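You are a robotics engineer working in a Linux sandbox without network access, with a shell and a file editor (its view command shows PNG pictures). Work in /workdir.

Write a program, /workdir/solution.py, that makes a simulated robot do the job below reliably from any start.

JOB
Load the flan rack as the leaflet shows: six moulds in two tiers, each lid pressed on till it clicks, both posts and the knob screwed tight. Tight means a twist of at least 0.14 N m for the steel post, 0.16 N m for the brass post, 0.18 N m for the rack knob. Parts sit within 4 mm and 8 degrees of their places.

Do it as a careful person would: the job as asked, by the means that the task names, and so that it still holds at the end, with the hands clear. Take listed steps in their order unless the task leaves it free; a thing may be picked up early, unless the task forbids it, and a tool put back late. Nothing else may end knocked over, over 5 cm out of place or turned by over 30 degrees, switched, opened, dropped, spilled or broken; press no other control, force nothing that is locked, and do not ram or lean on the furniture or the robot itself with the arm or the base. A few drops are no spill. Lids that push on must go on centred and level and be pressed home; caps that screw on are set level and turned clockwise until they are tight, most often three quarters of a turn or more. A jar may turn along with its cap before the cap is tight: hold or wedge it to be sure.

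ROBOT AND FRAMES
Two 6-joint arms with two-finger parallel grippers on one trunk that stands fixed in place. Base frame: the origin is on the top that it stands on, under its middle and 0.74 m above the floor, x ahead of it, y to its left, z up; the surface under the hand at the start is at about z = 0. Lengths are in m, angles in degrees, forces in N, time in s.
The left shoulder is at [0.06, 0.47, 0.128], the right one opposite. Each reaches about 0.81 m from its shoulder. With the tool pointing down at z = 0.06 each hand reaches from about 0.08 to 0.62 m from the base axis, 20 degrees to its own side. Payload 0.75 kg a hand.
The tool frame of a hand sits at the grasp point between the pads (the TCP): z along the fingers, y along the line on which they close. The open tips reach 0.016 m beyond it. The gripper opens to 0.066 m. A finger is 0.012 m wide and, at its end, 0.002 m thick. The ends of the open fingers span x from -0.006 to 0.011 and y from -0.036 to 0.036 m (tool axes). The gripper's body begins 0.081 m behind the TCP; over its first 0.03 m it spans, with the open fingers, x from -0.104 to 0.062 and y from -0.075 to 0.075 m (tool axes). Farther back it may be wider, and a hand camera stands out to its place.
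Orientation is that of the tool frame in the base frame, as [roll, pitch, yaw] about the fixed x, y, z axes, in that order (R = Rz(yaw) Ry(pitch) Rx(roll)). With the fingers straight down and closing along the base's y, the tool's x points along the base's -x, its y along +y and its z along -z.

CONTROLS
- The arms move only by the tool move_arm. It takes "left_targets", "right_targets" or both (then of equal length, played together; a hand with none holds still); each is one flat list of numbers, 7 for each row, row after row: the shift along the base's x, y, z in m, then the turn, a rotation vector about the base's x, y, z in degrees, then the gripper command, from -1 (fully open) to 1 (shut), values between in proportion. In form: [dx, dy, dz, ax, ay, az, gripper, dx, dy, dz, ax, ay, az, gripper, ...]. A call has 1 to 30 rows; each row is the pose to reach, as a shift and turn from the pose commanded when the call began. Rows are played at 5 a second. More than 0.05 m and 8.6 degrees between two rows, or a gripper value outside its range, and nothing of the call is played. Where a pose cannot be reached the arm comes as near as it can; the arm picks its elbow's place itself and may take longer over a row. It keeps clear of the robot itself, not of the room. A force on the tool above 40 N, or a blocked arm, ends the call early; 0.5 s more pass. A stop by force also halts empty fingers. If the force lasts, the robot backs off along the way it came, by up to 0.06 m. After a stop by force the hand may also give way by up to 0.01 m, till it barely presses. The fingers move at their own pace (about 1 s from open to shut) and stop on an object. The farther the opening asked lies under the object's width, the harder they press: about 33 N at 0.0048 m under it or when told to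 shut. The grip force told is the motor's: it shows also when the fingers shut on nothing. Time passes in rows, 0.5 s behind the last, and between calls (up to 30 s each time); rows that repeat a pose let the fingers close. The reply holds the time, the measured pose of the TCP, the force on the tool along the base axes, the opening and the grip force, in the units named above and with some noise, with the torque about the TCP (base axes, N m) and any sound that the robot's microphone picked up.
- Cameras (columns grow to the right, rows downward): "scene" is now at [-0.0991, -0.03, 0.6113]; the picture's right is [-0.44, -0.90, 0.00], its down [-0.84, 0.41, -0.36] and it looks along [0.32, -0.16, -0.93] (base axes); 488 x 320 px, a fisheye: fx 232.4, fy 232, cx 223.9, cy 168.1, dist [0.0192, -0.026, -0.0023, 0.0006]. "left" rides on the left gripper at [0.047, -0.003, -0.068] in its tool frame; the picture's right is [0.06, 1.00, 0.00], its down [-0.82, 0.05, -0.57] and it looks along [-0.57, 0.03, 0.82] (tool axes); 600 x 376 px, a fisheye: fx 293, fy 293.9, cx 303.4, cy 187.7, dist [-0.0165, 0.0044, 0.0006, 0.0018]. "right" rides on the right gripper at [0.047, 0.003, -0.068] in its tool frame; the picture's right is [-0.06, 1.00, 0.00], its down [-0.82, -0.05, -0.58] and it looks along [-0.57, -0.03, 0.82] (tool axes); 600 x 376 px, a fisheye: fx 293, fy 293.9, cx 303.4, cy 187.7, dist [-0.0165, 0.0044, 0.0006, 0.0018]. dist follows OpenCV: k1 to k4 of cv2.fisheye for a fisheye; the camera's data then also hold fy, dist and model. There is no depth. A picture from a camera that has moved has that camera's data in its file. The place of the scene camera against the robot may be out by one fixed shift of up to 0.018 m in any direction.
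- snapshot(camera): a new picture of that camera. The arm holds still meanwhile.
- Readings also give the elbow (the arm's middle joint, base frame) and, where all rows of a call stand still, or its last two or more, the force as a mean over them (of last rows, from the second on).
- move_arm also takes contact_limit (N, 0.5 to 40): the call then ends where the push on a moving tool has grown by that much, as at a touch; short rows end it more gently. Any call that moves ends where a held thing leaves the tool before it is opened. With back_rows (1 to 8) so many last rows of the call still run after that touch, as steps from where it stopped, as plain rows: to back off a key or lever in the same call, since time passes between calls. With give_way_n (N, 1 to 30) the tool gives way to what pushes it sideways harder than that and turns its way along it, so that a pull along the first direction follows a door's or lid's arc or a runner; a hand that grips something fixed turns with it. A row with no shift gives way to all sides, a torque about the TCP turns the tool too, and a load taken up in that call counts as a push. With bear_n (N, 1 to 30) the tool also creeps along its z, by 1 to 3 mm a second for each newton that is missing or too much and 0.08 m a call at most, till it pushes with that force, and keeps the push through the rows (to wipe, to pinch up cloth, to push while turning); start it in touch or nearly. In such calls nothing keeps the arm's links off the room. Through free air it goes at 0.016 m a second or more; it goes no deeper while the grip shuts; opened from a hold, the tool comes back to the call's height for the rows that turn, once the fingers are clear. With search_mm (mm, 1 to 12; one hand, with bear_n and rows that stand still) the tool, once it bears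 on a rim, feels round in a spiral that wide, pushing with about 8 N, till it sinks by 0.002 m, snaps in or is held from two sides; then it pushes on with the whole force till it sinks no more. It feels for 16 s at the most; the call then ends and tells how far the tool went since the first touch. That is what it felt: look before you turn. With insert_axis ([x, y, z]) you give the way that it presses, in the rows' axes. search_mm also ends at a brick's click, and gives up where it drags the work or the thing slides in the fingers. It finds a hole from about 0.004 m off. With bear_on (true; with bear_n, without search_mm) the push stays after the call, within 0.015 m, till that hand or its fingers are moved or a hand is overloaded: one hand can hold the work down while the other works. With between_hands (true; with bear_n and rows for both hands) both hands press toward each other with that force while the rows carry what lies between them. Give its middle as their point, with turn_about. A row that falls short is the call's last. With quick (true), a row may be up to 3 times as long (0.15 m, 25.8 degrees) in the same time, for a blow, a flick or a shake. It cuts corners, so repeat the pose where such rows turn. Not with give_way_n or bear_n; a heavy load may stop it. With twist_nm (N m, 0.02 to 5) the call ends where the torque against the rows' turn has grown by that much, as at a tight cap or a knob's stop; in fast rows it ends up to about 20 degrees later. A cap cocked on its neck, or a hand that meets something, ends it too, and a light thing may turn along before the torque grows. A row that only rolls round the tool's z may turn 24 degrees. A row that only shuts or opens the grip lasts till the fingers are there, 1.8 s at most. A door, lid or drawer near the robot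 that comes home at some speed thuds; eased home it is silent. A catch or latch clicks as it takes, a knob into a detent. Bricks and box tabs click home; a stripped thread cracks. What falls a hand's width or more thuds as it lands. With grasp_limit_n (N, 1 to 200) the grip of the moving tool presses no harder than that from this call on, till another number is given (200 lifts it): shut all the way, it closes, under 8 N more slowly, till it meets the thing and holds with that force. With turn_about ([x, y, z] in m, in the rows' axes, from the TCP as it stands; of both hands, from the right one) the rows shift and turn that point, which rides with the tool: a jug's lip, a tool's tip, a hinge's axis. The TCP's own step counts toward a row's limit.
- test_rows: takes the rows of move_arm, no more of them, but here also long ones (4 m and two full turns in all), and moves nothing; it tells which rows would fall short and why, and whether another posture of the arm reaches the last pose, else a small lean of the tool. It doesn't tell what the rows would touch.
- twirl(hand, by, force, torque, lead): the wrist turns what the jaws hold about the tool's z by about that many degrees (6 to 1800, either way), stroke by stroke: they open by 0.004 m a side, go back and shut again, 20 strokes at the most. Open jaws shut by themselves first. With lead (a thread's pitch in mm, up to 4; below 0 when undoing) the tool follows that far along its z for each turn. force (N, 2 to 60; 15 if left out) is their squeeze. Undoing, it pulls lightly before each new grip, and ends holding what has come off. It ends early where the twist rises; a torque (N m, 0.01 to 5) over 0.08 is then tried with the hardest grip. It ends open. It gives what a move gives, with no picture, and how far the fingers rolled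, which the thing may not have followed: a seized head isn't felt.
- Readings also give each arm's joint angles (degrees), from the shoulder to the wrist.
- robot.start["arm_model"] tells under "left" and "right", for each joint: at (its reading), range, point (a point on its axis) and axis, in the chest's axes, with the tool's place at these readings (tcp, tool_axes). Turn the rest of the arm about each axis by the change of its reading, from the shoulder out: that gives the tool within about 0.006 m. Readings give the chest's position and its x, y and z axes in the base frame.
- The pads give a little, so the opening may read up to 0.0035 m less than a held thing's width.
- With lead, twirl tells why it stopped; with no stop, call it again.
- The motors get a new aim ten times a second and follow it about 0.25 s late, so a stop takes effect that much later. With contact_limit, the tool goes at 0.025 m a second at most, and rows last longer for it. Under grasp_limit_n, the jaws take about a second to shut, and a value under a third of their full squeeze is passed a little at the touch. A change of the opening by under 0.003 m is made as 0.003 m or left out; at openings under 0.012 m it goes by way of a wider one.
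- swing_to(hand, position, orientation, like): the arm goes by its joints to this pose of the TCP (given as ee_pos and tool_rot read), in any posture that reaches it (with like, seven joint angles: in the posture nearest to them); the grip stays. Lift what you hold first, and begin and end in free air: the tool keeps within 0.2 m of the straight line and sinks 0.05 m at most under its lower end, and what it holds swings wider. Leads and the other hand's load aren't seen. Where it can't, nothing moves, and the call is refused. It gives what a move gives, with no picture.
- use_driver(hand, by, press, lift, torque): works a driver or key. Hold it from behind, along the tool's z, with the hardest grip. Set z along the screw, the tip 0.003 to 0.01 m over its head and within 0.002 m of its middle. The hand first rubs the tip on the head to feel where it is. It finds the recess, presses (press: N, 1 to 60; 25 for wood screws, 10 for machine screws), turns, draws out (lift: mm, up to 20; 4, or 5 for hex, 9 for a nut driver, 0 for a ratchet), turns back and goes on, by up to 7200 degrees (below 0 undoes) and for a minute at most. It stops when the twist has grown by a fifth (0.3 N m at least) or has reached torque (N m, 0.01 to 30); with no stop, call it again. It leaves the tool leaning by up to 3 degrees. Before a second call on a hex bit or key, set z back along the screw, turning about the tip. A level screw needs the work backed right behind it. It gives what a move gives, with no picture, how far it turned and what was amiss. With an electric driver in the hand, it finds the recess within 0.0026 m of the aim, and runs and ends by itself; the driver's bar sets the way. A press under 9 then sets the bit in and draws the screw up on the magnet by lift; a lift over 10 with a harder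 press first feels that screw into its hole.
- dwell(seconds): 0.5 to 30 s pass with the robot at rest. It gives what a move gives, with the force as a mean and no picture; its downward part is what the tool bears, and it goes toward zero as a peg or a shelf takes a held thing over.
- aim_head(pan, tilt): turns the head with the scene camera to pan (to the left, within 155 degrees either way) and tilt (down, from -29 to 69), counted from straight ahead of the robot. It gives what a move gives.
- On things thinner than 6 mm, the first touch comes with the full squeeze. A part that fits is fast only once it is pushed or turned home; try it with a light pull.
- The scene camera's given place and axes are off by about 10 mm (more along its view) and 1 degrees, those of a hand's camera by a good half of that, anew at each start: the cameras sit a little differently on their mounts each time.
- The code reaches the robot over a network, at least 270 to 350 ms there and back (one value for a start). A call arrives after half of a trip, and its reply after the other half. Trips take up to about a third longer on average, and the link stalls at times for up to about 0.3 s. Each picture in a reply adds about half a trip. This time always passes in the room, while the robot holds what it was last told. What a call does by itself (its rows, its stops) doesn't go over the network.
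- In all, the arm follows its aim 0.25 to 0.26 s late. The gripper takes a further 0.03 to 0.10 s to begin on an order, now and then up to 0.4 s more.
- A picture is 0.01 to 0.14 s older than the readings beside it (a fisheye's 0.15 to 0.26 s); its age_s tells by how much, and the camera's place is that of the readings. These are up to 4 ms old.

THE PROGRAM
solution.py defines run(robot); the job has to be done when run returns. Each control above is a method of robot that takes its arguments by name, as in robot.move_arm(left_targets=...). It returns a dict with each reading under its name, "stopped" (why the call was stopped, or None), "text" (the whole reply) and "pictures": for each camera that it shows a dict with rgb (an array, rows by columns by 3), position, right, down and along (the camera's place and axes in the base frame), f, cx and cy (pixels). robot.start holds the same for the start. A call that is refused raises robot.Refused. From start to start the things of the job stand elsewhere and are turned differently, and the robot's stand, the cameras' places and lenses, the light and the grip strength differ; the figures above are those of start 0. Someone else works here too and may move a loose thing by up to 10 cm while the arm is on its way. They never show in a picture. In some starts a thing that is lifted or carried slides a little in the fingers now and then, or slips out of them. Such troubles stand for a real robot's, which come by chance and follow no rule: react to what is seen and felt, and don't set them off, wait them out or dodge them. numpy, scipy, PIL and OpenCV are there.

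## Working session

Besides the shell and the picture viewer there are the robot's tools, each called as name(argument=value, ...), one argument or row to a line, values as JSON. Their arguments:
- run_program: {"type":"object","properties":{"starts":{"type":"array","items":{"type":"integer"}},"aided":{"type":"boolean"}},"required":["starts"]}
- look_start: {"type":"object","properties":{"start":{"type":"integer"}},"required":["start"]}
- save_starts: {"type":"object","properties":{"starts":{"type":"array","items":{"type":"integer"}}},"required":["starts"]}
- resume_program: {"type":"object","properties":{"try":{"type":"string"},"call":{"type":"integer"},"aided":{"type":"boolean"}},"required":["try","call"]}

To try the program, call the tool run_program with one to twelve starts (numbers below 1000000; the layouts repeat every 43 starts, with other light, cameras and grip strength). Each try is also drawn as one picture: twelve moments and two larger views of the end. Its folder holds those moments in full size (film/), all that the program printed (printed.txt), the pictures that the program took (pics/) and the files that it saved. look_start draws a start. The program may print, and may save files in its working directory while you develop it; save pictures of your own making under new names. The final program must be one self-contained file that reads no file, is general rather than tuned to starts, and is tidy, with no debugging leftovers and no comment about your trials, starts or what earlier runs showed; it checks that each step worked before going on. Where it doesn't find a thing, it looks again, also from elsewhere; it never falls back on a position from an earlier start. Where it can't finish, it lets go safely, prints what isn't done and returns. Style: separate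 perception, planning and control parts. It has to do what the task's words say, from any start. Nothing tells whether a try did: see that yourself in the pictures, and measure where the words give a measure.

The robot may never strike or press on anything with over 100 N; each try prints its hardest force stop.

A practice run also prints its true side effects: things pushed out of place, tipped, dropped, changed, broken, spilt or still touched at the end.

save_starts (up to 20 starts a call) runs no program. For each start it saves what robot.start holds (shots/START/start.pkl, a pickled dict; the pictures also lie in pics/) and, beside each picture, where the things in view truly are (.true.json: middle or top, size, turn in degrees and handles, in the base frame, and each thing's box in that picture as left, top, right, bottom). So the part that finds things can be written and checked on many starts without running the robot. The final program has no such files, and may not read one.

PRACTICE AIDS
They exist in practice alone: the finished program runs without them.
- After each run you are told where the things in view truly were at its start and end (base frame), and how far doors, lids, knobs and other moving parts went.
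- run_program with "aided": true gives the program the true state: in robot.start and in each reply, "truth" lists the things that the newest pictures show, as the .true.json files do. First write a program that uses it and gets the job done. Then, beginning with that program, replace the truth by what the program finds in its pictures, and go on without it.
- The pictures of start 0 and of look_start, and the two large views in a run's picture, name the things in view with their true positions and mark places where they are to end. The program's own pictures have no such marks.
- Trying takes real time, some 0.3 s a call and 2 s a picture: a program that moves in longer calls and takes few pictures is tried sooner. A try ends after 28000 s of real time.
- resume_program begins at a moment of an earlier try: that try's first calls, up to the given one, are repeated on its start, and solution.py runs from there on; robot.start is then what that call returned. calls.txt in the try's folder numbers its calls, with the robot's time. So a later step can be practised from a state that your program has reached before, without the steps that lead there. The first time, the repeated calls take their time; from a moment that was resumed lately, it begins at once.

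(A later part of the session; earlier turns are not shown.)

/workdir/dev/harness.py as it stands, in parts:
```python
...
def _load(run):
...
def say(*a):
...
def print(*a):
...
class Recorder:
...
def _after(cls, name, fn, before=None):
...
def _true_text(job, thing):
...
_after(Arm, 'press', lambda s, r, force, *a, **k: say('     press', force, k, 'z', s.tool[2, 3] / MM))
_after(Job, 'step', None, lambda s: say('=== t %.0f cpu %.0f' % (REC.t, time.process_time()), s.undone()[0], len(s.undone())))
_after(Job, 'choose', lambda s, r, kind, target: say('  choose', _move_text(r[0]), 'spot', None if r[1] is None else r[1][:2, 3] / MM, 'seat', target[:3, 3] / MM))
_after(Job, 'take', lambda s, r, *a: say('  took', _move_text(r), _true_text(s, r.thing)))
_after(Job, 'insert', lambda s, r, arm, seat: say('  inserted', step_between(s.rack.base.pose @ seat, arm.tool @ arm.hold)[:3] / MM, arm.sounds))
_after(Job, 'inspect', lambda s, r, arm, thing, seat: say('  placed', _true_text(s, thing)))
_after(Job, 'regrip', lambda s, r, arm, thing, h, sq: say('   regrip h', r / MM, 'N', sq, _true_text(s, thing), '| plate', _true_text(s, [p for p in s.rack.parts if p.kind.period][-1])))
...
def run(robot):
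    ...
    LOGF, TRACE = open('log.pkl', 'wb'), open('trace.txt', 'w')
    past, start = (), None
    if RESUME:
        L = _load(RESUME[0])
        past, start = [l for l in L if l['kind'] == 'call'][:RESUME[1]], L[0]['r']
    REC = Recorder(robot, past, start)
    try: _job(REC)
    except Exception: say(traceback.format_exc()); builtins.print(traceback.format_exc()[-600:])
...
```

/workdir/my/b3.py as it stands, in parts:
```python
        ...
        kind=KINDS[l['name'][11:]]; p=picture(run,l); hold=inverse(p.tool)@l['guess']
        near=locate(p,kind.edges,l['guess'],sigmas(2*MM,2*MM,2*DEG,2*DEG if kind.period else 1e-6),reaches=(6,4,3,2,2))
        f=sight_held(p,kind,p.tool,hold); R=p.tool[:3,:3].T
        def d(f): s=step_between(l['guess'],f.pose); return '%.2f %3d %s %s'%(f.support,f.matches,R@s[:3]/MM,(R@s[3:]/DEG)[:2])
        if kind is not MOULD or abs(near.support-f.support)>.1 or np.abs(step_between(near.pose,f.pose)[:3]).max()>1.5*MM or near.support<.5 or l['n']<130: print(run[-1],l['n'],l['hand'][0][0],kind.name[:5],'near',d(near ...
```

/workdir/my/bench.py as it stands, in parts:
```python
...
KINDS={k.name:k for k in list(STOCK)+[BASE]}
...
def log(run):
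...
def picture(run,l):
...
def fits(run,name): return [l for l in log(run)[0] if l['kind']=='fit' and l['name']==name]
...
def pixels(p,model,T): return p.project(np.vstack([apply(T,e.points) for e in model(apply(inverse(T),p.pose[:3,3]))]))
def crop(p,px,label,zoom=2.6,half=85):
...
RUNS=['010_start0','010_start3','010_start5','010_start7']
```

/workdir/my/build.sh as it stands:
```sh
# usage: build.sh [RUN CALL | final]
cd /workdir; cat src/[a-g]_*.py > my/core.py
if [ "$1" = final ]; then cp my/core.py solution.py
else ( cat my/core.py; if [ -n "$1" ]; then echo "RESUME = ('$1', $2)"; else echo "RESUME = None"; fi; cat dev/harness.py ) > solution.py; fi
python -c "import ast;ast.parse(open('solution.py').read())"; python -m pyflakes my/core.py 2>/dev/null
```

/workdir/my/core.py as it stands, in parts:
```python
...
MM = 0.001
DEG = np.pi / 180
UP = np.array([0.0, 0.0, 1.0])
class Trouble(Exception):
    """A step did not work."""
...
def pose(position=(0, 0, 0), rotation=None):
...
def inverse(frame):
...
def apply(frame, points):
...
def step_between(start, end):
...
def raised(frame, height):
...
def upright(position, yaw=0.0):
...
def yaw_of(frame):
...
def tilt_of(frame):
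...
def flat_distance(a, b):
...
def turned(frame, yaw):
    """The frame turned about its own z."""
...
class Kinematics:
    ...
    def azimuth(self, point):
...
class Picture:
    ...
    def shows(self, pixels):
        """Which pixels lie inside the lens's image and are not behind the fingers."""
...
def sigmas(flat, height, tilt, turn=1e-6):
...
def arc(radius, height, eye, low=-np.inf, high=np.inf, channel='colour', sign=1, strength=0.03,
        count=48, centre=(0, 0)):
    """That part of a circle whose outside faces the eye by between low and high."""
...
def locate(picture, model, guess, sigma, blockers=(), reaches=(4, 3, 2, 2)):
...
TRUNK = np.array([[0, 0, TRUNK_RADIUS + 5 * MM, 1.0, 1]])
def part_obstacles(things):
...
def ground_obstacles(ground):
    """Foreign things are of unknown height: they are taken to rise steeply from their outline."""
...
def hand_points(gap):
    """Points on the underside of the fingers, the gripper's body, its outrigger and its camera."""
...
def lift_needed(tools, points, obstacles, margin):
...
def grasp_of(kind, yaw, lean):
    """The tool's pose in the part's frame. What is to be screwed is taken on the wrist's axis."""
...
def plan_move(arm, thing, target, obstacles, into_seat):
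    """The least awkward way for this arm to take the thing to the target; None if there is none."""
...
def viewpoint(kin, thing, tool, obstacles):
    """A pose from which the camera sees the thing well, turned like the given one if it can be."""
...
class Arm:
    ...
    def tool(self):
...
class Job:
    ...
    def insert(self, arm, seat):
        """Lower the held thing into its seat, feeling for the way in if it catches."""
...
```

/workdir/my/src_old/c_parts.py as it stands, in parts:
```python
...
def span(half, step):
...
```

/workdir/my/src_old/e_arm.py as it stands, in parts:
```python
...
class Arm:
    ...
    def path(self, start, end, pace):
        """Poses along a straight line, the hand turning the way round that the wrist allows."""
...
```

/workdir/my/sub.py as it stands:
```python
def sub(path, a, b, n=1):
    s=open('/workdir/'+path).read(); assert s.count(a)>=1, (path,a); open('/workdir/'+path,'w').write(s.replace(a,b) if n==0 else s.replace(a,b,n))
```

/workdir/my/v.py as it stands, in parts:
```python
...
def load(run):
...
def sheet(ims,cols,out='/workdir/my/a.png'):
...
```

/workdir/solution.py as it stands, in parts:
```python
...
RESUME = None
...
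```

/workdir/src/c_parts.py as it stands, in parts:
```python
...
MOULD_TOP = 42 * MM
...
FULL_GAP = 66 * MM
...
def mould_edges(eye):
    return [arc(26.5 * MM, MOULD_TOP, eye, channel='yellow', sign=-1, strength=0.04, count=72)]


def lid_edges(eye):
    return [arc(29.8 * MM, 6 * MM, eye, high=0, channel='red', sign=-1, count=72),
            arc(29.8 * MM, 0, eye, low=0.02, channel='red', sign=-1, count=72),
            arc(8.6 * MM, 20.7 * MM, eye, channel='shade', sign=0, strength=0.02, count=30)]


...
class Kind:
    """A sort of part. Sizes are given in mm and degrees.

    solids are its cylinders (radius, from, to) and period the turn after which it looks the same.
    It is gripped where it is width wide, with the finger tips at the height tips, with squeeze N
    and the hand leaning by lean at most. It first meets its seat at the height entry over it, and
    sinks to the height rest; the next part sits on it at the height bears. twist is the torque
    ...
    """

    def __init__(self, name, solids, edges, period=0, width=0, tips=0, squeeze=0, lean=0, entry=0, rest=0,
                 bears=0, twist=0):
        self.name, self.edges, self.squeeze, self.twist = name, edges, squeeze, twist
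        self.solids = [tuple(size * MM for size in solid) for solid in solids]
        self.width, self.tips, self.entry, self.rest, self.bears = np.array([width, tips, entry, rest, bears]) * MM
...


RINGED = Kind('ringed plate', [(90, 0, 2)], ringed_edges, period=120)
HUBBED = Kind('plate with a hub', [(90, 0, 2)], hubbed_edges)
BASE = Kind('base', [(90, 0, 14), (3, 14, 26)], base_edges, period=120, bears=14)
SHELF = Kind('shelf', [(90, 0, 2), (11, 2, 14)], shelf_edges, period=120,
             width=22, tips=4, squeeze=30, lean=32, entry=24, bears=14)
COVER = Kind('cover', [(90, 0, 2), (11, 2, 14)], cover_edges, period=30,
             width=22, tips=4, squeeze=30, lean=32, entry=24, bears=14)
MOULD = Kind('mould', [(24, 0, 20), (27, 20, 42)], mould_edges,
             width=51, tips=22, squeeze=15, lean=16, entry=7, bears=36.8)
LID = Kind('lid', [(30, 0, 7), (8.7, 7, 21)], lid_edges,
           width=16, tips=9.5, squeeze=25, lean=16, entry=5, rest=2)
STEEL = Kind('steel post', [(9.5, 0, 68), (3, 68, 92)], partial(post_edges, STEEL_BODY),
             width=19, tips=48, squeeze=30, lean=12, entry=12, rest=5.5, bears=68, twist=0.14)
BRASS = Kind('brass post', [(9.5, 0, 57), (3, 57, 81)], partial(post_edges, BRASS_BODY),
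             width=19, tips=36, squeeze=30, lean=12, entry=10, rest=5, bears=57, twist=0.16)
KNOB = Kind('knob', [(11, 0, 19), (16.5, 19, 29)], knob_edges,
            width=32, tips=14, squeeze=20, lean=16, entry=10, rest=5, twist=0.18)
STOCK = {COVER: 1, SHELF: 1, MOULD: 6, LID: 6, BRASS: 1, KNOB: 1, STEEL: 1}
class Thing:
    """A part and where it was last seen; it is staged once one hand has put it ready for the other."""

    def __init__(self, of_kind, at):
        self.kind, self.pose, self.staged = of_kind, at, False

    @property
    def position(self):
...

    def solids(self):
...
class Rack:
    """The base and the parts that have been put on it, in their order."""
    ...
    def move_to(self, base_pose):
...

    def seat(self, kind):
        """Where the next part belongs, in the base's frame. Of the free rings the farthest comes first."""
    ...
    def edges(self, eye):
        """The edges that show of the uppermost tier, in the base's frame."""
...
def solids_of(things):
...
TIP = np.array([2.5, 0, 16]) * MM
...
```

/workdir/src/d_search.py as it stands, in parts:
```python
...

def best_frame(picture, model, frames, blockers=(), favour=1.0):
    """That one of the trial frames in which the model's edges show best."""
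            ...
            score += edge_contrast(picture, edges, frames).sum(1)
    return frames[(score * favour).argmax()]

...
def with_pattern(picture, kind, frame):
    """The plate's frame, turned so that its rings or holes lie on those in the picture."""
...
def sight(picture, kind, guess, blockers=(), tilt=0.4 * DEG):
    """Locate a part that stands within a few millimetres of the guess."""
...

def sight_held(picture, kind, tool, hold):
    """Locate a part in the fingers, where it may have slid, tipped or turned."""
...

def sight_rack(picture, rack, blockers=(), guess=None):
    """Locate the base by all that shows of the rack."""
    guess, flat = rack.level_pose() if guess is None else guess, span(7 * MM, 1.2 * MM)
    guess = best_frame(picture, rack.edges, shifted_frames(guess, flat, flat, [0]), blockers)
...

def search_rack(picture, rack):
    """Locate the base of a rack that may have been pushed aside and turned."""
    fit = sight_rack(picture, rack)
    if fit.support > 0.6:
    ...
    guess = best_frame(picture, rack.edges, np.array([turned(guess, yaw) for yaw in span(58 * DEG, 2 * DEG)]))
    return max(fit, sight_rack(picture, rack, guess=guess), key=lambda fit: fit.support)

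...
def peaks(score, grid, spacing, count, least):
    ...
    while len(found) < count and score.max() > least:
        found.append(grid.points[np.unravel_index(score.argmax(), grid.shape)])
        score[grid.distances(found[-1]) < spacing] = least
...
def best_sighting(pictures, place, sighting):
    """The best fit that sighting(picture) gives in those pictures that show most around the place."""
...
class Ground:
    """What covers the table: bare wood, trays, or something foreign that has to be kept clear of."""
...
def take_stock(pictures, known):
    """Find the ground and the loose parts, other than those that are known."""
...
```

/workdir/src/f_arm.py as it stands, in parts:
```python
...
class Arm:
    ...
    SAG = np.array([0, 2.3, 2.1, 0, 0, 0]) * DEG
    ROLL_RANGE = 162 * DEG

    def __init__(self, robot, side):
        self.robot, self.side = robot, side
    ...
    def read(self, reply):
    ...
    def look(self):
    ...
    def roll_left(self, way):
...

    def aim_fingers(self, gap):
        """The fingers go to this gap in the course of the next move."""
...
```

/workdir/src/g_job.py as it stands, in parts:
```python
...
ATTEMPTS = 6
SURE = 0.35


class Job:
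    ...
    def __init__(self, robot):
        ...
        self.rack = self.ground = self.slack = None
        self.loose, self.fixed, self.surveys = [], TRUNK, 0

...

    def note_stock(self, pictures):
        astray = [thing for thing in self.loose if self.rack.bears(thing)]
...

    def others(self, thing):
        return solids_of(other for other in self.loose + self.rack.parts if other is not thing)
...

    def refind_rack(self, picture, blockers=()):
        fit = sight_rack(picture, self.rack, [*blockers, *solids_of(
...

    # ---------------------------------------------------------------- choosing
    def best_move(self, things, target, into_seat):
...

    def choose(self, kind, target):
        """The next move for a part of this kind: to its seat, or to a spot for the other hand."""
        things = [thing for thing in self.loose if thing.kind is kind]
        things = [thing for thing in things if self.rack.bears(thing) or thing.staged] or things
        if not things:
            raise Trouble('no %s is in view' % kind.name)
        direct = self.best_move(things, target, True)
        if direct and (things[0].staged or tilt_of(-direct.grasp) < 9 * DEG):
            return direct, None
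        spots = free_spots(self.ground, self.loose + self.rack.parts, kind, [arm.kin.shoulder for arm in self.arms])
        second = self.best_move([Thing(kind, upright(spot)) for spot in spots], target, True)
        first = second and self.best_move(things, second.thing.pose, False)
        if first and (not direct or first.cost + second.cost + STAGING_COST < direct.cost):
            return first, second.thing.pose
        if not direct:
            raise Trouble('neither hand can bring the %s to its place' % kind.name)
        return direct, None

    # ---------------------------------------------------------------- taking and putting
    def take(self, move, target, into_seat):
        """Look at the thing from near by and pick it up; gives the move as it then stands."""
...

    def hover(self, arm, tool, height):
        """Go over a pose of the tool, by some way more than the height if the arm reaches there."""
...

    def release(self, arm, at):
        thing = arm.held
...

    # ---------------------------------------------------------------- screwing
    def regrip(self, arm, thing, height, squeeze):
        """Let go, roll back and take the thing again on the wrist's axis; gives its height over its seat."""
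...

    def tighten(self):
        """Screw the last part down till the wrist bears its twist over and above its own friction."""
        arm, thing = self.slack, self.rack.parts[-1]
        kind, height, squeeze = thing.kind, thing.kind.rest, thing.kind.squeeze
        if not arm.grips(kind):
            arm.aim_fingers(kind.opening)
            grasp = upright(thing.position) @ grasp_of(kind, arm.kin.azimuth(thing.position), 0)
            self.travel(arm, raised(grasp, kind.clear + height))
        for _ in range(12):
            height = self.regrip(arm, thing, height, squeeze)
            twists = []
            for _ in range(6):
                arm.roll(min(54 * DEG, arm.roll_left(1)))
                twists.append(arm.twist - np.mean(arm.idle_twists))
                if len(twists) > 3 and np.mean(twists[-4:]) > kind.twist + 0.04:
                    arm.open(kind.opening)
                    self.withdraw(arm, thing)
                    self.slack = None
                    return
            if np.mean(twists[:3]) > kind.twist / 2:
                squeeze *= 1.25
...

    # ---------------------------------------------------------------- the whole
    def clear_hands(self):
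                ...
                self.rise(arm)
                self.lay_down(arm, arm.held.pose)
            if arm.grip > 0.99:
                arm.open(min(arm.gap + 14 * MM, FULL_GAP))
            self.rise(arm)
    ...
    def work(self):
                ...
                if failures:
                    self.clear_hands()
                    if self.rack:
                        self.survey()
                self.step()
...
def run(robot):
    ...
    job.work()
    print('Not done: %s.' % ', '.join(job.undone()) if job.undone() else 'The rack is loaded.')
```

View /workdir/my/a.png

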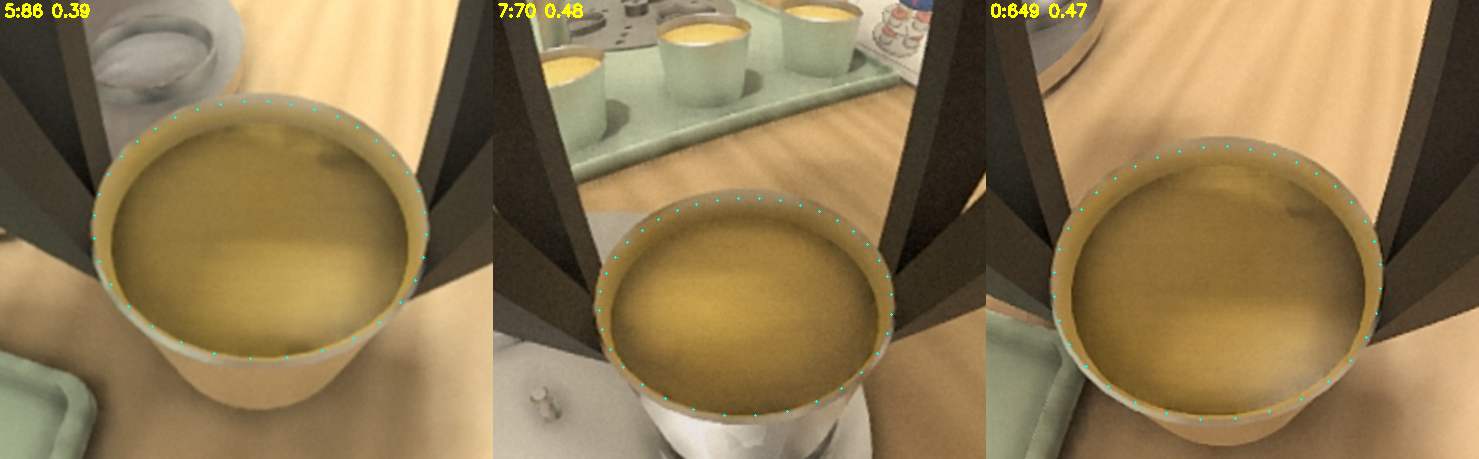

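```bash
cd /workdir && cat > my/b5.py <<'E'
import sys,re; sys.path.insert(0,'/workdir/my')
from bench import *
items=[(run,l,picture(run,l)) for run in RUNS for l in fits(run,'sight_held mould') if (run[-1],l['n']) not in (('0',138),('0',161))]
def test(label,model):
    D=[];S=[];T=[]
    for run,l,p in items:
        f=locate(p,model,l['fit'][0],sigmas(2*MM,2*MM,2*DEG),reaches=(6,4,3,2,2)); R=p.tool[:3,:3].T
        s=step_between(l['guess']@pose([0,0,22*MM]),f.pose@pose([0,0,22*MM])); D.append(np.r_[R@s[:3]/MM,(R@s[3:]/DEG)[:2]]); S.append(f.support)
    print('%-28s sup %.2f min %.2f'%(label,np.mean(S),min(S)),np.mean(D,0),np.std(D,0))
for r in (26.8,27.2,27.6):
  for z in (42,41.2):
    test('outer %.1f %.1f'%(r,z),lambda eye:[arc(r*MM,z*MM,eye,count=72),arc(24.7*MM,35.8*MM,eye,high=-0.2,count=72),arc(22*MM,0,eye,low=0.3)])
for r in (26.8,27.2,27.6):
  for ri in (26.,26.4):
    test('far outer %.1f near yel %.1f'%(r,ri),lambda eye:[arc(r*MM,42*MM,eye,high=0.1,count=72),arc(ri*MM,42*MM,eye,low=0.1,channel='yellow',sign=-1,strength=.04,count=72),arc(24.7*MM,35.8*MM,eye,high=-0.2,count=72),arc(22*MM,0,eye,low=0.3)])
E
python my/b5.py
```

```text
outer 26.8 42.0              sup 0.73 min 0.48 [-0.7 -0.   1.2 -0.1 -0.3] [ 0.9  0.3  1.2  0.8  0.7]
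outer 26.8 41.2              sup 0.67 min 0.48 [-0.3 -0.1  0.4 -0.1  0.4] [ 0.9  0.3  1.2  1.4  0.8]
outer 27.2 42.0              sup 0.58 min 0.44 [-1.3 -0.1  2.  -0.2 -0.4] [ 1.   0.3  1.   1.4  1. ]
outer 27.2 41.2              sup 0.75 min 0.52 [-0.7 -0.1  0.9 -0.5  0.2] [ 0.8  0.3  1.2  1.1  0.8]
outer 27.6 42.0              sup 0.51 min 0.41 [-1.5 -0.2  2.2 -0.4 -0.3] [ 1.2  0.4  1.2  1.5  1. ]
outer 27.6 41.2              sup 0.70 min 0.51 [-1.1 -0.1  1.5 -0.4  0.1] [ 0.8  0.4  1.   1.1  0.8]
far outer 26.8 near yel 26.0 sup 0.69 min 0.48 [-0.3 -0.1  1.  -0.3 -0.9] [ 0.7  0.2  1.2  0.6  0.4]
far outer 26.8 near yel 26.4 sup 0.69 min 0.44 [-0.6 -0.1  1.2 -0.3 -0.5] [ 0.7  0.2  1.1  0.5  0.4]
far outer 27.2 near yel 26.0 sup 0.58 min 0.43 [-0.8 -0.   1.7 -0.4 -1.5] [ 0.7  0.2  0.9  0.7  0.6]
far outer 27.2 near yel 26.4 sup 0.58 min 0.47 [-0.9  0.   1.6 -0.5 -0.8] [ 0.8  0.2  1.   0.7  0.5]
far outer 27.6 near yel 26.0 sup 0.51 min 0.37 [-0.9 -0.   1.9 -0.3 -1.4] [ 0.9  0.3  1.4  0.8  1.2]
far outer 27.6 near yel 26.4 sup 0.53 min 0.41 [-0.9 -0.   1.8 -0.4 -0.8] [ 0.9  0.4  1.2  0.9  0.8]
```

```bash
cd /workdir && cp -r src my/src_010 && python - <<'E'
import sys; sys.path.insert(0,'my')
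from sub import sub
P='src/c_parts.py'
sub(P,"""    return [arc(26.5 * MM, MOULD_TOP, eye, channel='yellow', sign=-1, strength=0.04, count=72)]
""","""    return [arc(26.5 * MM, MOULD_TOP, eye, channel='yellow', sign=-1, strength=0.04, count=72)]


def close_mould_edges(eye):
    return [arc(26.4 * MM, MOULD_TOP, eye, low=0.1, channel='yellow', sign=-1, strength=0.04, count=72),
            arc(26.8 * MM, MOULD_TOP, eye, high=0.1, count=72), arc(24.7 * MM, 35.8 * MM, eye, high=-0.2, count=72),
            arc(22 * MM, 0, eye, low=0.3)]
""")
sub(P,"""    solids are its cylinders (radius, from, to) and period the turn after which it looks the same.
""","""    solids are its cylinders (radius, from, to) and period the turn after which it looks the same.
    edges(eye) lists what shows of it, and held_edges(eye) what it is found by in the fingers.
""")
sub(P,"""    def __init__(self, name, solids, edges, period=0, width=0, tips=0, squeeze=0, lean=0, entry=0, rest=0,
                 bears=0, twist=0):
        self.name, self.edges, self.squeeze, self.twist = name, edges, squeeze, twist
""","""    def __init__(self, name, solids, edges, held_edges=None, period=0, width=0, tips=0, squeeze=0, lean=0,
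                 entry=0, rest=0, bears=0, twist=0):
        self.name, self.squeeze, self.twist = name, squeeze, twist
        self.edges, self.held_edges = edges, held_edges or edges
""")
sub(P,"HUBBED = Kind('plate with a hub', [(90, 0, 2)], hubbed_edges)\n","")
sub(P,"shelf_edges, period=120,","shelf_edges, hubbed_edges, period=120,")
sub(P,"cover_edges, period=30,","cover_edges, hubbed_edges, period=30,")
sub(P,"(27, 20, 42)], mould_edges,","(27, 20, 42)], mould_edges, close_mould_edges,")
sub(P,"tips=48, squeeze=30","tips=48, squeeze=40")
sub(P,"tips=36, squeeze=30","tips=36, squeeze=40")
sub(P,"tips=14, squeeze=20","tips=14, squeeze=18")
sub(P,'''    """A part and where it was last seen; it is staged once one hand has put it ready for the other."""

    def __init__(self, of_kind, at):
        self.kind, self.pose, self.staged = of_kind, at, False
''','''    """A part, where it was last seen, and its home: the place on the table to which it can go back.

    It is staged once one hand has put it ready for the other.
    """

    def __init__(self, of_kind, at):
        self.kind, self.pose, self.home, self.staged = of_kind, at, at, False
''')
sub(P,'''    def seat(self, kind):''','''    def open_mould(self):
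        """The first mould without a lid, while the lids of a tier are put on."""
        return self.parts[-3]

    def seat(self, kind):''')
P='src/d_search.py'
s=open(P).read(); a=s.index('def sight_held'); b=s.index('def sight_rack')
s=s[:a]+'''def slipped_holds(hold, tips):
    """The hold slid along the pads by every small amount, and tipped between them by each of these angles."""
    slips = np.array(list(product(span(10 * MM, MM), span(12 * MM, MM), tips)))
    pads = TIP - [0, 0, 6 * MM]
    changes = np.tile(np.eye(4), (len(slips), 1, 1))
    changes[:, :3, :3] = Rotation.from_rotvec(slips[:, 2:] * [0, 1, 0]).as_matrix()
    changes[:, :3, 3] = pads - changes[:, :3, :3] @ pads + slips[:, [0, 0, 1]] * [1, 0, 1]
    return changes @ hold


def sight_held(picture, kind, tool, hold):
    """Locate a part in the fingers. That it has slid, tipped or turned is believed only if it shows clearly."""
    def refined(guess):
        if kind.period:
            guess = locate(picture, kind.held_edges, guess, sigmas(3 * MM, 3 * MM, 3 * DEG), reaches=(6, 4, 3)).pose
            return locate(picture, kind.edges, with_pattern(picture, kind, guess), sigmas(MM, MM, DEG, 3 * DEG))
        return locate(picture, kind.held_edges, guess, sigmas(2 * MM, 2 * MM, 2 * DEG), reaches=(6, 4, 3, 2, 2))

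    def merit(fit):
        slip = step_between(tool @ hold, fit.pose)
        return fit.support - 0.05 * np.linalg.norm(slip[:3]) / (10 * MM) - 0.05 * np.hypot(*slip[3:5]) / (10 * DEG)

    guesses = [best_frame(picture, kind.held_edges, tool @ slipped_holds(hold, middle + span(3 * DEG, 3 * DEG)))
               for middle in span(18 * DEG, 9 * DEG)]
    return max(map(refined, [tool @ hold] + guesses), key=merit)


'''+s[b:]
s=s.replace("def best_frame(picture, model, frames, blockers=(), favour=1.0):","def best_frame(picture, model, frames, blockers=()):").replace("(score * favour).argmax()","score.argmax()")
s=s.replace("span(7 * MM, 1.2 * MM)","span(9.6 * MM, 1.2 * MM)")
s=s.replace('''def search_rack(picture, rack):
    """Locate the base of a rack that may have been pushed aside and turned."""
    fit = sight_rack(picture, rack)''','''def search_rack(picture, rack, blockers):
    """Locate the base of a rack that may have been pushed aside and turned."""
    fit = sight_rack(picture, rack, blockers)''').replace("sight_rack(picture, rack, guess=guess)","sight_rack(picture, rack, blockers, guess)")
open(P,'w').write(s)

P='src/g_job.py'
s=open(P).read()
def rep(a,b):
    global s
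    assert s.count(a)==1,a
    s=s.replace(a,b)
def between(a,b,new):
    global s
    s=s[:s.index(a)]+new+s[s.index(b):]
rep("SURE = 0.35\n","SURE = 0.35\nSNUG, TWIST_MARGIN = 0.07, 0.035\n")
rep("self.loose, self.fixed, self.surveys = [], TRUNK, 0","self.loose, self.doubts, self.fixed, self.surveys = [], [], TRUNK, 0")
between("    def note_stock","    def others",'''    def astray(self):
        """The parts that lie on the rack, but not in their places."""
        return [thing for thing in self.loose if self.rack.bears(thing)]

    def note_stock(self, pictures):
        self.ground, found = take_stock(pictures, self.rack.parts + self.astray())
        self.loose, self.fixed = self.astray() + found, ground_obstacles(self.ground)

    def survey(self):
        """Look over the whole table again."""
        pictures = self.overview()
        fit = best_sighting(pictures, self.rack.base.position,
                            partial(search_rack, rack=self.rack, blockers=solids_of(self.astray())))
        if not self.astray():
            if fit.support < SURE:
                raise Trouble('the rack is not in view')
            self.rack.move_to(fit.pose)
        self.note_stock(pictures)

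''')
between("    def refind_rack","    # ---------------------------------------------------------------- choosing",'''    def see_rack(self, picture, blockers=()):
        """The base's pose as this picture shows it."""
        fit = sight_rack(picture, self.rack, [*blockers, *solids_of(
            thing for thing in self.loose if all(thing is not arm.held for arm in self.arms))])
        if fit.support < SURE:
            raise Trouble('the rack is not where it was seen')
        return fit.pose

    def see_hold(self, arm, picture):
        """Note how the held thing sits in the fingers now; tells whether that shows."""
        fit = sight_held(picture, arm.held.kind, arm.tool, arm.hold)
        if not arm.grips(arm.held.kind):
            raise Trouble('the %s has left the hand' % arm.held.kind.name)
        if fit.support > SURE:
            arm.hold = inverse(arm.tool) @ fit.pose
        return fit.support > SURE

    def preview(self, move, seat):
        """Look at the seat with the empty hand, turned as it will be when it brings the part."""
        arm, kind = move.arm, move.thing.kind
        arm.aim_fingers(FULL_GAP)
        tool = raised(turned(self.rack.base.pose @ seat, move.turn) @ move.grasp, kind.entry)
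        self.hover(arm, tool, lift_needed(tool[None], hand_points(FULL_GAP), self.obstacles(), 4 * MM)[0])
        picture = arm.look()
        self.rack.move_to(self.see_rack(picture))
        if kind is LID:
            mould = self.rack.open_mould()
            fit = locate(picture, MOULD.edges, mould.pose, sigmas(2 * MM, 0.3 * MM, 0.1 * DEG), self.others(mould),
                         (8, 4, 3, 2, 2))
            if fit.support < SURE:
                raise Trouble('the mould that is to get its lid does not show')
            mould.pose = fit.pose

''')
between("    def choose","        spots = free_spots",'''    def choose(self, kind, target):
        """The next move for a part of this kind: to its seat, or to a spot on the table.

        A part that is astray goes home first; one that the wrong hand reaches goes to a spot for the other.
        """
        for thing in self.astray():
            move = self.best_move([thing], thing.home, False)
            if move is None:
                raise Trouble('neither hand can take the %s off the rack' % thing.kind.name)
            return move, thing.home
        things = [thing for thing in self.loose if thing.kind is kind]
        things = [thing for thing in things if thing.staged] or things
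        if not things:
            raise Trouble('no %s is in view' % kind.name)
        direct = self.best_move(things, target, True)
        if direct and (things[0].staged or tilt_of(-direct.grasp) < 9 * DEG):
            return direct, None
''')
between("    def take(","    def hover",'''    def grasp(self, arm, thing, grasp):
        """From over the thing, bring the fingers round it and shut them."""
        kind, tool = thing.kind, thing.pose @ grasp
        arm.move(raised(tool, kind.clear - 5 * MM), 10 * MM)
        arm.settle(raised(tool, kind.clear - 5 * MM))
        arm.move(tool, 10 * MM)
        arm.settle(tool, 1.2 * MM, 2)
        if np.linalg.norm(step_between(arm.tool, tool)[:3]) > 5 * MM:
            raise Trouble('the fingers do not get round the %s' % kind.name)
        arm.hold = inverse(arm.tool) @ thing.pose
        arm.hold[1, 3] -= apply(arm.hold, kind.tips * UP)[1]
        arm.shut(kind.squeeze)
        if not arm.grips(kind):
            raise Trouble('the fingers have not got the %s' % kind.name)

    def take(self, move, target, into_seat):
        """Look at the thing from near by and pick it up; gives the move as it then stands."""
        arm, thing, kind = move.arm, move.thing, move.thing.kind
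        arm.aim_fingers(FULL_GAP)
        anywhere_near = part_obstacles([thing]) + [0, 0, 0.1, 0, 0]
        self.travel(arm, viewpoint(arm.kin, thing, thing.pose @ move.grasp, self.obstacles()), [anywhere_near])
        self.refind(arm, thing, 30 * MM)
        move = plan_move(arm, thing, target, self.obstacles(thing), into_seat)
        if move is None:
            raise Trouble('the %s is out of reach' % kind.name)
        arm.aim_fingers(kind.opening)
        self.travel(arm, raised(thing.pose @ move.grasp, kind.clear))
        self.refind(arm, thing, 0)
        self.grasp(arm, thing, move.grasp)
        arm.held, thing.home = thing, thing.pose if into_seat else turned(target, move.turn)
        arm.move(raised(arm.tool, 28 * MM if self.rack.bears(thing) else 22 * MM), 10 * MM)
        return move

''')
between("    def release","    # ---------------------------------------------------------------- screwing",'''    def release(self, arm, thing):
        """Open the fingers and raise them straight up till they are clear of the thing."""
        arm.open(thing.kind.opening)
        rise = thing.position[2] + thing.kind.height + 8 * MM - apply(arm.tool, TIP)[2]
        if rise > 0:
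            arm.move(raised(arm.tool, rise), 10 * MM)

    def lay_down(self, arm):
        """Put the held thing on the table, at its home."""
        thing = arm.held
        self.hover(arm, thing.home @ inverse(arm.hold), 8 * MM)
        self.see_hold(arm, arm.look())
        tool = thing.home @ inverse(arm.hold)
        arm.move(raised(tool, 5 * MM), 6 * MM)
        arm.move(raised(tool, -3 * MM), 2 * MM, touching=True)
        thing.pose = thing.home
        self.release(arm, thing)

    def lower(self, arm, kind, tool):
        """Lower the part in the fingers into its seat, feeling for the way in if it catches."""
        def height():
            return step_between(tool, arm.tool)[2]

        arm.move(raised(tool, kind.rest - 2 * MM), 2.5 * MM, touching=True)
        caught = max((kind.rest + kind.entry) / 2, kind.entry - 6 * MM)
        if kind is LID or kind.period or height() > caught:
            arm.press(14 if kind is LID else 6, 8)
        if height() > caught and not arm.clicked():
            arm.press(8, 3, search_mm=4)
        if not -6 * MM < height() < kind.rest + 6 * MM:
            raise Trouble('the %s does not go into its seat' % kind.name)

    def insert(self, arm, seat):
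        """Bring the held part over its seat, line it up by a last look, and lower it."""
        thing, kind = arm.held, arm.held.kind
        self.hover(arm, self.rack.base.pose @ seat @ inverse(arm.hold), kind.entry)
        picture = arm.look()
        if not self.see_hold(arm, picture):
            raise Trouble('the %s does not sit right in the hand' % kind.name)
        if not kind.period:
            base = self.see_rack(picture, Thing(kind, arm.tool @ arm.hold).solids())
            if kind is not LID:
                self.rack.move_to(base)
            elif flat_distance(base[:3, 3], self.rack.base.position) > 5 * MM:
                raise Trouble('the rack has moved')
        tool = self.rack.base.pose @ seat @ inverse(arm.hold)
        arm.move(raised(tool, kind.entry + 4 * MM), 6 * MM)
        arm.settle(raised(tool, kind.entry + 4 * MM), 0.6 * MM)
        arm.sounds.clear()
        self.lower(arm, kind, tool)
        thing.pose = self.rack.base.pose @ seat

    def press_home(self, arm):
        """Let go of the lid, so that it lies level, and press beside its knob till it clicks."""
        arm.open(LID.width + 6 * MM)
        for force in (15, 21, 27, 31):
            if not arm.clicked():
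                arm.press(force, 8)
        if not arm.clicked():
            raise Trouble('the lid does not click')

    def sits_right(self, arm, thing, seat):
        """Look at a part that has been put in its seat, note where it is, and tell whether that will do."""
        kind = thing.kind
        arm.aim_fingers(FULL_GAP)
        self.travel(arm, viewpoint(arm.kin, thing, arm.tool, self.obstacles()))
        picture = arm.look()
        if not kind.period:
            self.rack.move_to(self.see_rack(picture))
        place = self.rack.base.pose @ seat
        fit = sight(picture, kind, place, self.others(thing), (0.4 if kind is MOULD else 3) * DEG)
        if fit.support < SURE:
            raise Trouble('the %s does not show in its place' % kind.name)
        off = inverse(place) @ fit.pose
        thing.pose = upright(fit.pose[:3, 3], yaw_of(fit.pose))
        return (np.hypot(*off[:2, 3]) < (6 if kind.period else 3) * MM and abs(off[2, 3]) < 4 * MM
                and tilt_of(off) < 5 * DEG and abs(yaw_of(off)) < 2.5 * DEG)

    def reseat(self, move, seat):
        """Take a part that sits askew, lift it a little and set it down in its place."""
        arm, thing, kind = move.arm, move.thing, move.thing.kind
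        lift = (4 if kind.period else 11) * MM
        arm.aim_fingers(kind.opening)
        self.travel(arm, raised(thing.pose @ move.grasp, kind.clear))
        self.grasp(arm, thing, move.grasp)
        arm.move(raised(arm.tool, lift), 5 * MM)
        tool = self.rack.base.pose @ seat @ inverse(arm.hold)
        arm.move(raised(tool, lift), 5 * MM)
        arm.settle(raised(tool, lift))
        self.lower(arm, kind, tool)
        self.release(arm, thing)

    def inspect(self, move, seat):
        """Make sure that the part sits in its seat, setting it right if need be."""
        thing = move.thing
        for _ in range(2):
            if self.sits_right(move.arm, thing, seat):
                break
            self.reseat(move, seat)
        else:
            if not self.sits_right(move.arm, thing, seat):
                raise Trouble('the %s does not sit in its place' % thing.kind.name)
        place = self.rack.base.pose @ seat
        thing.pose = turned(place, yaw_of(inverse(place) @ thing.pose))

    def add(self, kind):
        """Put the next part on the rack, or bring it a stage nearer."""
        seat = self.rack.seat(kind)
        move, spot = self.choose(kind, self.rack.base.pose @ seat)
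        arm, thing = move.arm, move.thing
        if spot is not None:
            if thing.staged and not self.rack.bears(thing):
                raise Trouble('the %s cannot be brought on from where it was put' % kind.name)
            thing.staged = not self.rack.bears(thing)
            self.take(move, spot, False)
            return self.lay_down(arm)
        self.preview(move, seat)
        seat = self.rack.seat(kind) if kind is LID else seat
        move = self.take(move, self.rack.base.pose @ seat, True)
        seat = turned(seat, move.turn)
        self.insert(arm, seat)
        if kind.twist:
            self.start_thread(arm, thing)
            self.slack = arm
        elif kind is LID:
            self.press_home(arm)
            self.release(arm, thing)
            try:
                self.inspect(move, seat)
            except Trouble as trouble:
                self.doubts.append('a lid has clicked, but %s' % trouble)
                self.clear_hands()
                thing.pose = self.rack.base.pose @ seat
        else:
            self.release(arm, thing)
            self.inspect(move, seat)
        self.loose.remove(thing)
        self.rack.parts.append(thing)

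''')
rep('''    def regrip(''','''    def start_thread(self, arm, thing):
        """Turn the part about its own axis, however it sits in the fingers, so that its thread takes."""
        start, arm.held = inverse(thing.pose) @ arm.tool, None
        turns = np.arange(6 * DEG, min(arm.roll_left(1), 150 * DEG), 6 * DEG)
        arm.follow([turned(thing.pose, -turn) @ start for turn in turns], touching=True)

    def regrip(''')
between("    def tighten","    # ---------------------------------------------------------------- the whole",'''    def tighten(self):
        """Screw the last part down, stroke by stroke, till it bears its twist."""
        arm, thing = self.slack, self.rack.parts[-1]
        kind, height, squeeze = thing.kind, thing.kind.rest, thing.kind.squeeze
        if not arm.grips(kind):
            arm.aim_fingers(kind.opening)
            grasp = upright(thing.position) @ grasp_of(kind, arm.kin.azimuth(thing.position), 0)
            self.travel(arm, raised(grasp, kind.clear + height))
        for _ in range(12):
            height = self.regrip(arm, thing, height, squeeze)
            twist = arm.wind(max(part.twist for part in LEAFLET) + TWIST_MARGIN)
            if twist > kind.twist + TWIST_MARGIN:
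                self.release(arm, thing)
                self.slack = None
                return
            if twist > 0:
                squeeze *= 1.25
        raise Trouble('the %s does not come tight' % kind.name)

''')
rep("SNUG, TWIST_MARGIN = 0.07, 0.035","TWIST_MARGIN = 0.035")
rep("self.lay_down(arm, arm.held.pose)","self.lay_down(arm)")
rep('''            if arm.grip > 0.99:
''','''            if arm.grip > 0.99:
''')
rep('''        try:
            self.clear_hands()
            for arm''','''        try:
            self.clear_hands()
            for arm''')
rep("""    print('Not done: %s.' % ', '.join(job.undone()) if job.undone() else 'The rack is loaded.')""","""    for doubt in job.doubts:
        print('Not sure: %s.' % doubt)
    print('Not done: %s.' % ', '.join(job.undone()) if job.undone() else 'The rack is loaded.')""")
open(P,'w').write(s)

P='src/f_arm.py'
sub(P,"    ROLL_RANGE = 162 * DEG\n","    ROLL_RANGE = 162 * DEG\n    SNUG = 0.07\n")
sub(P,"    def aim_fingers(",'''    def wind(self, goal):
        """Roll clockwise, in small steps once it goes hard, till the twist has reached the goal.

        It also ends where the fingers slip or the wrist runs out. Gives the twist that the
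        thing has borne, over and above the wrist's own friction; 0 if it still runs free.
        """
        twists = []
        while len(twists) < 9 and not (len(twists) > 2 and np.mean(twists[-3:]) > goal):
            step = (20 if not twists else 4 if twists[-1] < goal else 1) * DEG
            if step > self.roll_left(1):
                break
            self.roll(step)
            twist = self.twist - np.mean(self.idle_twists)
            twists = twists + [twist] if twist > self.SNUG else []
            if not twists:
                self.idle_twists.append(self.twist)
        return np.mean(twists[-3:]) if len(twists) > 2 else 0.0

    def clicked(self):
        return any('snap' in sound or 'click' in sound for sound in self.sounds)

    def aim_fingers(''')
E
python - <<'E'
import sys; sys.path.insert(0,'/workdir/my')
from sub import sub
H='/workdir/dev/harness.py'
sub(H,"_after(Job, 'step', None, lambda s: say('=== t %.0f cpu %.0f' % (REC.t, time.process_time()), s.undone()[0], len(s.undone())))",'''class _P(pickle.Pickler):
    def persistent_id(s, o): return ('kind', o.name) if isinstance(o, Kind) else ('robot', 0) if isinstance(o, Recorder) else None
class _U(pickle.Unpickler):
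    def persistent_load(s, i): return REC if i[0] == 'robot' else next(k for k in list(STOCK) + [BASE] if k.name == i[1])
def _plain(job):
    things = job.loose + (job.rack.parts if job.rack else [])
    return dict(things=[t.__dict__ for t in things], nloose=len(job.loose), level=job.rack.level, ground=job.ground.__dict__, slack=job.slack and job.slack.side,
                rest={k: v for k, v in job.__dict__.items() if k not in ('arms', 'rack', 'ground', 'slack', 'loose')},
                arms=[{k: v for k, v in a.__dict__.items() if k not in ('kin', 'held', 'robot')} for a in job.arms])
def _restore(job, d):
    things = [Thing(t['kind'], t['pose']) for t in d['things']]
    for t, x in zip(things, d['things']): t.__dict__.update(x)
    job.loose, parts = things[:d['nloose']], things[d['nloose']:]
    job.rack = Rack(parts[0]); job.rack.parts, job.rack.level = parts, d['level']
    job.ground = Ground.__new__(Ground); job.ground.__dict__.update(d['ground']); job.__dict__.update(d['rest'])
    for a, x in zip(job.arms, d['arms']): a.__dict__.update(x)
    job.slack = next((a for a in job.arms if a.side == d['slack']), None)
def _step(s):
    say('=== t %.0f cpu %.0f' % (REC.t, time.process_time()), s.undone()[0], len(s.undone()))
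    if s.rack:
        import gzip
        with gzip.open('state_%d.pkl' % REC.n, 'wb') as f: _P(f).dump(_plain(s))
_after(Job, 'step', None, _step)
_after(Job, 'preview', lambda s, r, move, seat: say('  preview seat shift', step_between(seat, s.rack.seat(move.thing.kind))[:3] / MM))
_after(Job, 'lower', lambda s, r, arm, kind, tool: say('  lowered', step_between(tool, arm.tool)[:3] / MM, arm.sounds, _rel(arm, kind)))
_after(Job, 'press_home', lambda s, r, arm: say('  pressed', _rel(arm, LID)))
_after(Arm, 'wind', lambda s, r, goal: say('   wound', r, 'idle', np.mean(s.idle_twists)))
def _rel(arm, kind):
    """true lid against true mould"""
    if kind is not LID: return ''
    p = apply(arm.tool, TIP); near = lambda name: min([t for t in REC.truth if t['name'] == name], key=lambda t: np.hypot(*(np.array(t['centre']) - p)[:2]) + abs(t['foot_top_z'][1] - p[2]), default=None)
    a, b = near('mould lid'), near('flan mould')
    return 'lid-mould %s z %.0f tilt %s/%s' % ((np.array(a['centre']) - b['centre'])[:2] / MM, (a['foot_top_z'][0] - b['foot_top_z'][0]) / MM, a['tilt'], b['tilt']) if a and b else \'\'
_lower = Job.lower
def _lower2(s, arm, kind, tool):
    if kind is LID: say('  before', step_between(tool, arm.tool)[:3] / MM, _rel(arm, kind))
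    return _lower(s, arm, kind, tool)
Job.lower = _lower2''')
sub(H,"_after(Job, 'insert', lambda s, r, arm, seat: say('  inserted', step_between(s.rack.base.pose @ seat, arm.tool @ arm.hold)[:3] / MM, arm.sounds))\n","")
sub(H,"_after(Job, 'inspect', lambda s, r, arm, thing, seat: say('  placed', _true_text(s, thing)))","_after(Job, 'inspect', lambda s, r, move, seat: say('  placed', _true_text(s, move.thing)))")
sub(H,"""    past, start = (), None
    if RESUME:
        L = _load(RESUME[0])
        past, start = [l for l in L if l['kind'] == 'call'][:RESUME[1]], L[0]['r']
    REC = Recorder(robot, past, start)
""","""    start = None
    if RESUME:
        start = pickle.load(open('/workdir/runs/%s/log.pkl' % RESUME[0], 'rb'))['r']
    REC = Recorder(robot, (), start)
    if RESUME:
        import gzip
        REC.n = RESUME[1]; init = Job.__init__
        def resumed(job, robot):
            init(job, robot); _restore(job, _U(gzip.open('/workdir/runs/%s/state_%d.pkl' % RESUME)).load())
        Job.__init__ = resumed
""")
E
sh my/build.sh; sed -i 's/^        if kind is not MOULD or/        if near.support<.55 or f.support<.55 or/; s/near=locate(p,kind.edges/near=locate(p,kind.held_edges/; s/ or .lid. in l\[.name.\]: continue/: continue/; s/ or l\[.n.\]<130//' my/b3.py; time python my/b3.py | cut -c1-150
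```

```text
0 138 r mould near 0.53  39 [ 0.8 -0.  -1.2] [-1.2  0.7] | wide 0.83  57 [  3.2   0.3 -11.1] [ 0.3 -0.3]
0 161 l mould near 0.24  18 [ 0.5  2.2  1.3] [-1.2  2. ] | wide 0.68  50 [-1.1 -0.1 -4.8] [ 0.  -0.8]
0 459 l shelf near 0.82  75 [-0.6 -0.2  0.3] [ 0.1 -0.6] | wide 0.49  89 [-0.5 -0.1  0.3] [-6.8 -0.5]
0 944 r cover near 0.88  85 [ 0.2  0.4  0.1] [-0.2 -0.3] | wide 0.72  92 [ 0.1  0.3  0.3] [-0.3 -0.2]
3 365 r lid near 0.66  40 [ 0.6  0.3 -0.5] [-1.  -0.5] | wide 0.82  49 [ 0.7  0.3 -1. ] [ 0.5  1.2]
3 450 r lid near 0.58  34 [ 0.7  0.2 -0.8] [-0.3 -1.3] | wide 0.68  40 [ 0.7  0.2 -0.8] [ 0.1 -1.5]
3 461 r lid near 0.53  32 [ 0.3  0.  -0. ] [ 0.5  0.8] | wide 0.60  36 [ 0.2  0.2 -2.1] [ 0.7  6.2]
3 465 r lid near 0.51  30 [ 0.2  0.  -0. ] [-0.2  0.6] | wide 0.58  35 [-0.1  0.1 -1.6] [ 1.2  5.6]
3 469 r lid near 0.53  31 [ 0.1  0.   0.1] [ 0.2  0.5] | wide 0.53  31 [ 0.1  0.   0.1] [ 0.2  0.5]
5 86 l mould near 0.65  49 [-0.5  0.   0.8] [-1.   0.5] | wide 0.72  55 [-2.   0.1  1.8] [-1.  -0.9]
7 70 r mould near 0.42  33 [ 1.5  0.4 -2.4] [ 0.  -1.6] | wide 0.45  39 [ 0.6  0.3  7.4] [-0.4  0.1]
7 149 r lid near 0.54  30 [ 0.7  0.3 -0.7] [ 0.1  1.1] | wide 0.60  35 [ 0.8  0.4 -0.9] [-0.1  4.8]
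7 197 r lid near 0.57  32 [ 0.1  0.4 -0. ] [-0.1 -0.8] | wide 0.62  35 [ 0.4  0.5 -3. ] [-1.1  5.6]
7 409 l shelf near 0.81  82 [ 0.2 -0.2  0.3] [-0.2 -0.4] | wide 0.67 121 [ 0.1 -0.3  0.3] [-0.3 -0.3]Traceback (most recent call last):
  File "<stdin>", line 4, in <module>
  File "/workdir/my/sub.py", line 2, in sub
    s=open('/workdir/'+path).read(); assert s.count(a)>=1, (path,a); open('/workdir/'+path,'w').write(s.replace(a,b) if n==0 else s.replace(a,b,n))
      ~~~~^^^^^^^^^^^^^^^^^^
FileNotFoundError: [Errno 2] No such file or directory: '/workdir//workdir/dev/harness.py'

real	0m27.201s
user	0m26.472s
sys	0m0.681s
```

```bash
cd /workdir && cat > my/b4.py <<'E'
import sys,re; sys.path.insert(0,'/workdir/my')
from bench import *
ims=[]
for it in sys.argv[1].split(','):
    run='010_start'+it.split(':')[0]; n=int(it.split(':')[1])
    l=[l for l in log(run)[0] if l['kind']=='fit' and l['n']==n and 'held' in l['name']][0]; p=picture(run,l); kind=KINDS[l['name'][11:]]
    f=locate(p,kind.held_edges,l['guess'],sigmas(2*MM,2*MM,.5*DEG),reaches=(6,4,3,2,2))
    px=pixels(p,kind.held_edges,f.pose)[::2]
    ims.append(crop(p,px,it+' %.2f'%f.support,2.1,118))
sheet(ims,3)
E
python my/b4.py 7:197,3:461,7:70
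```

```text
(no output)
```

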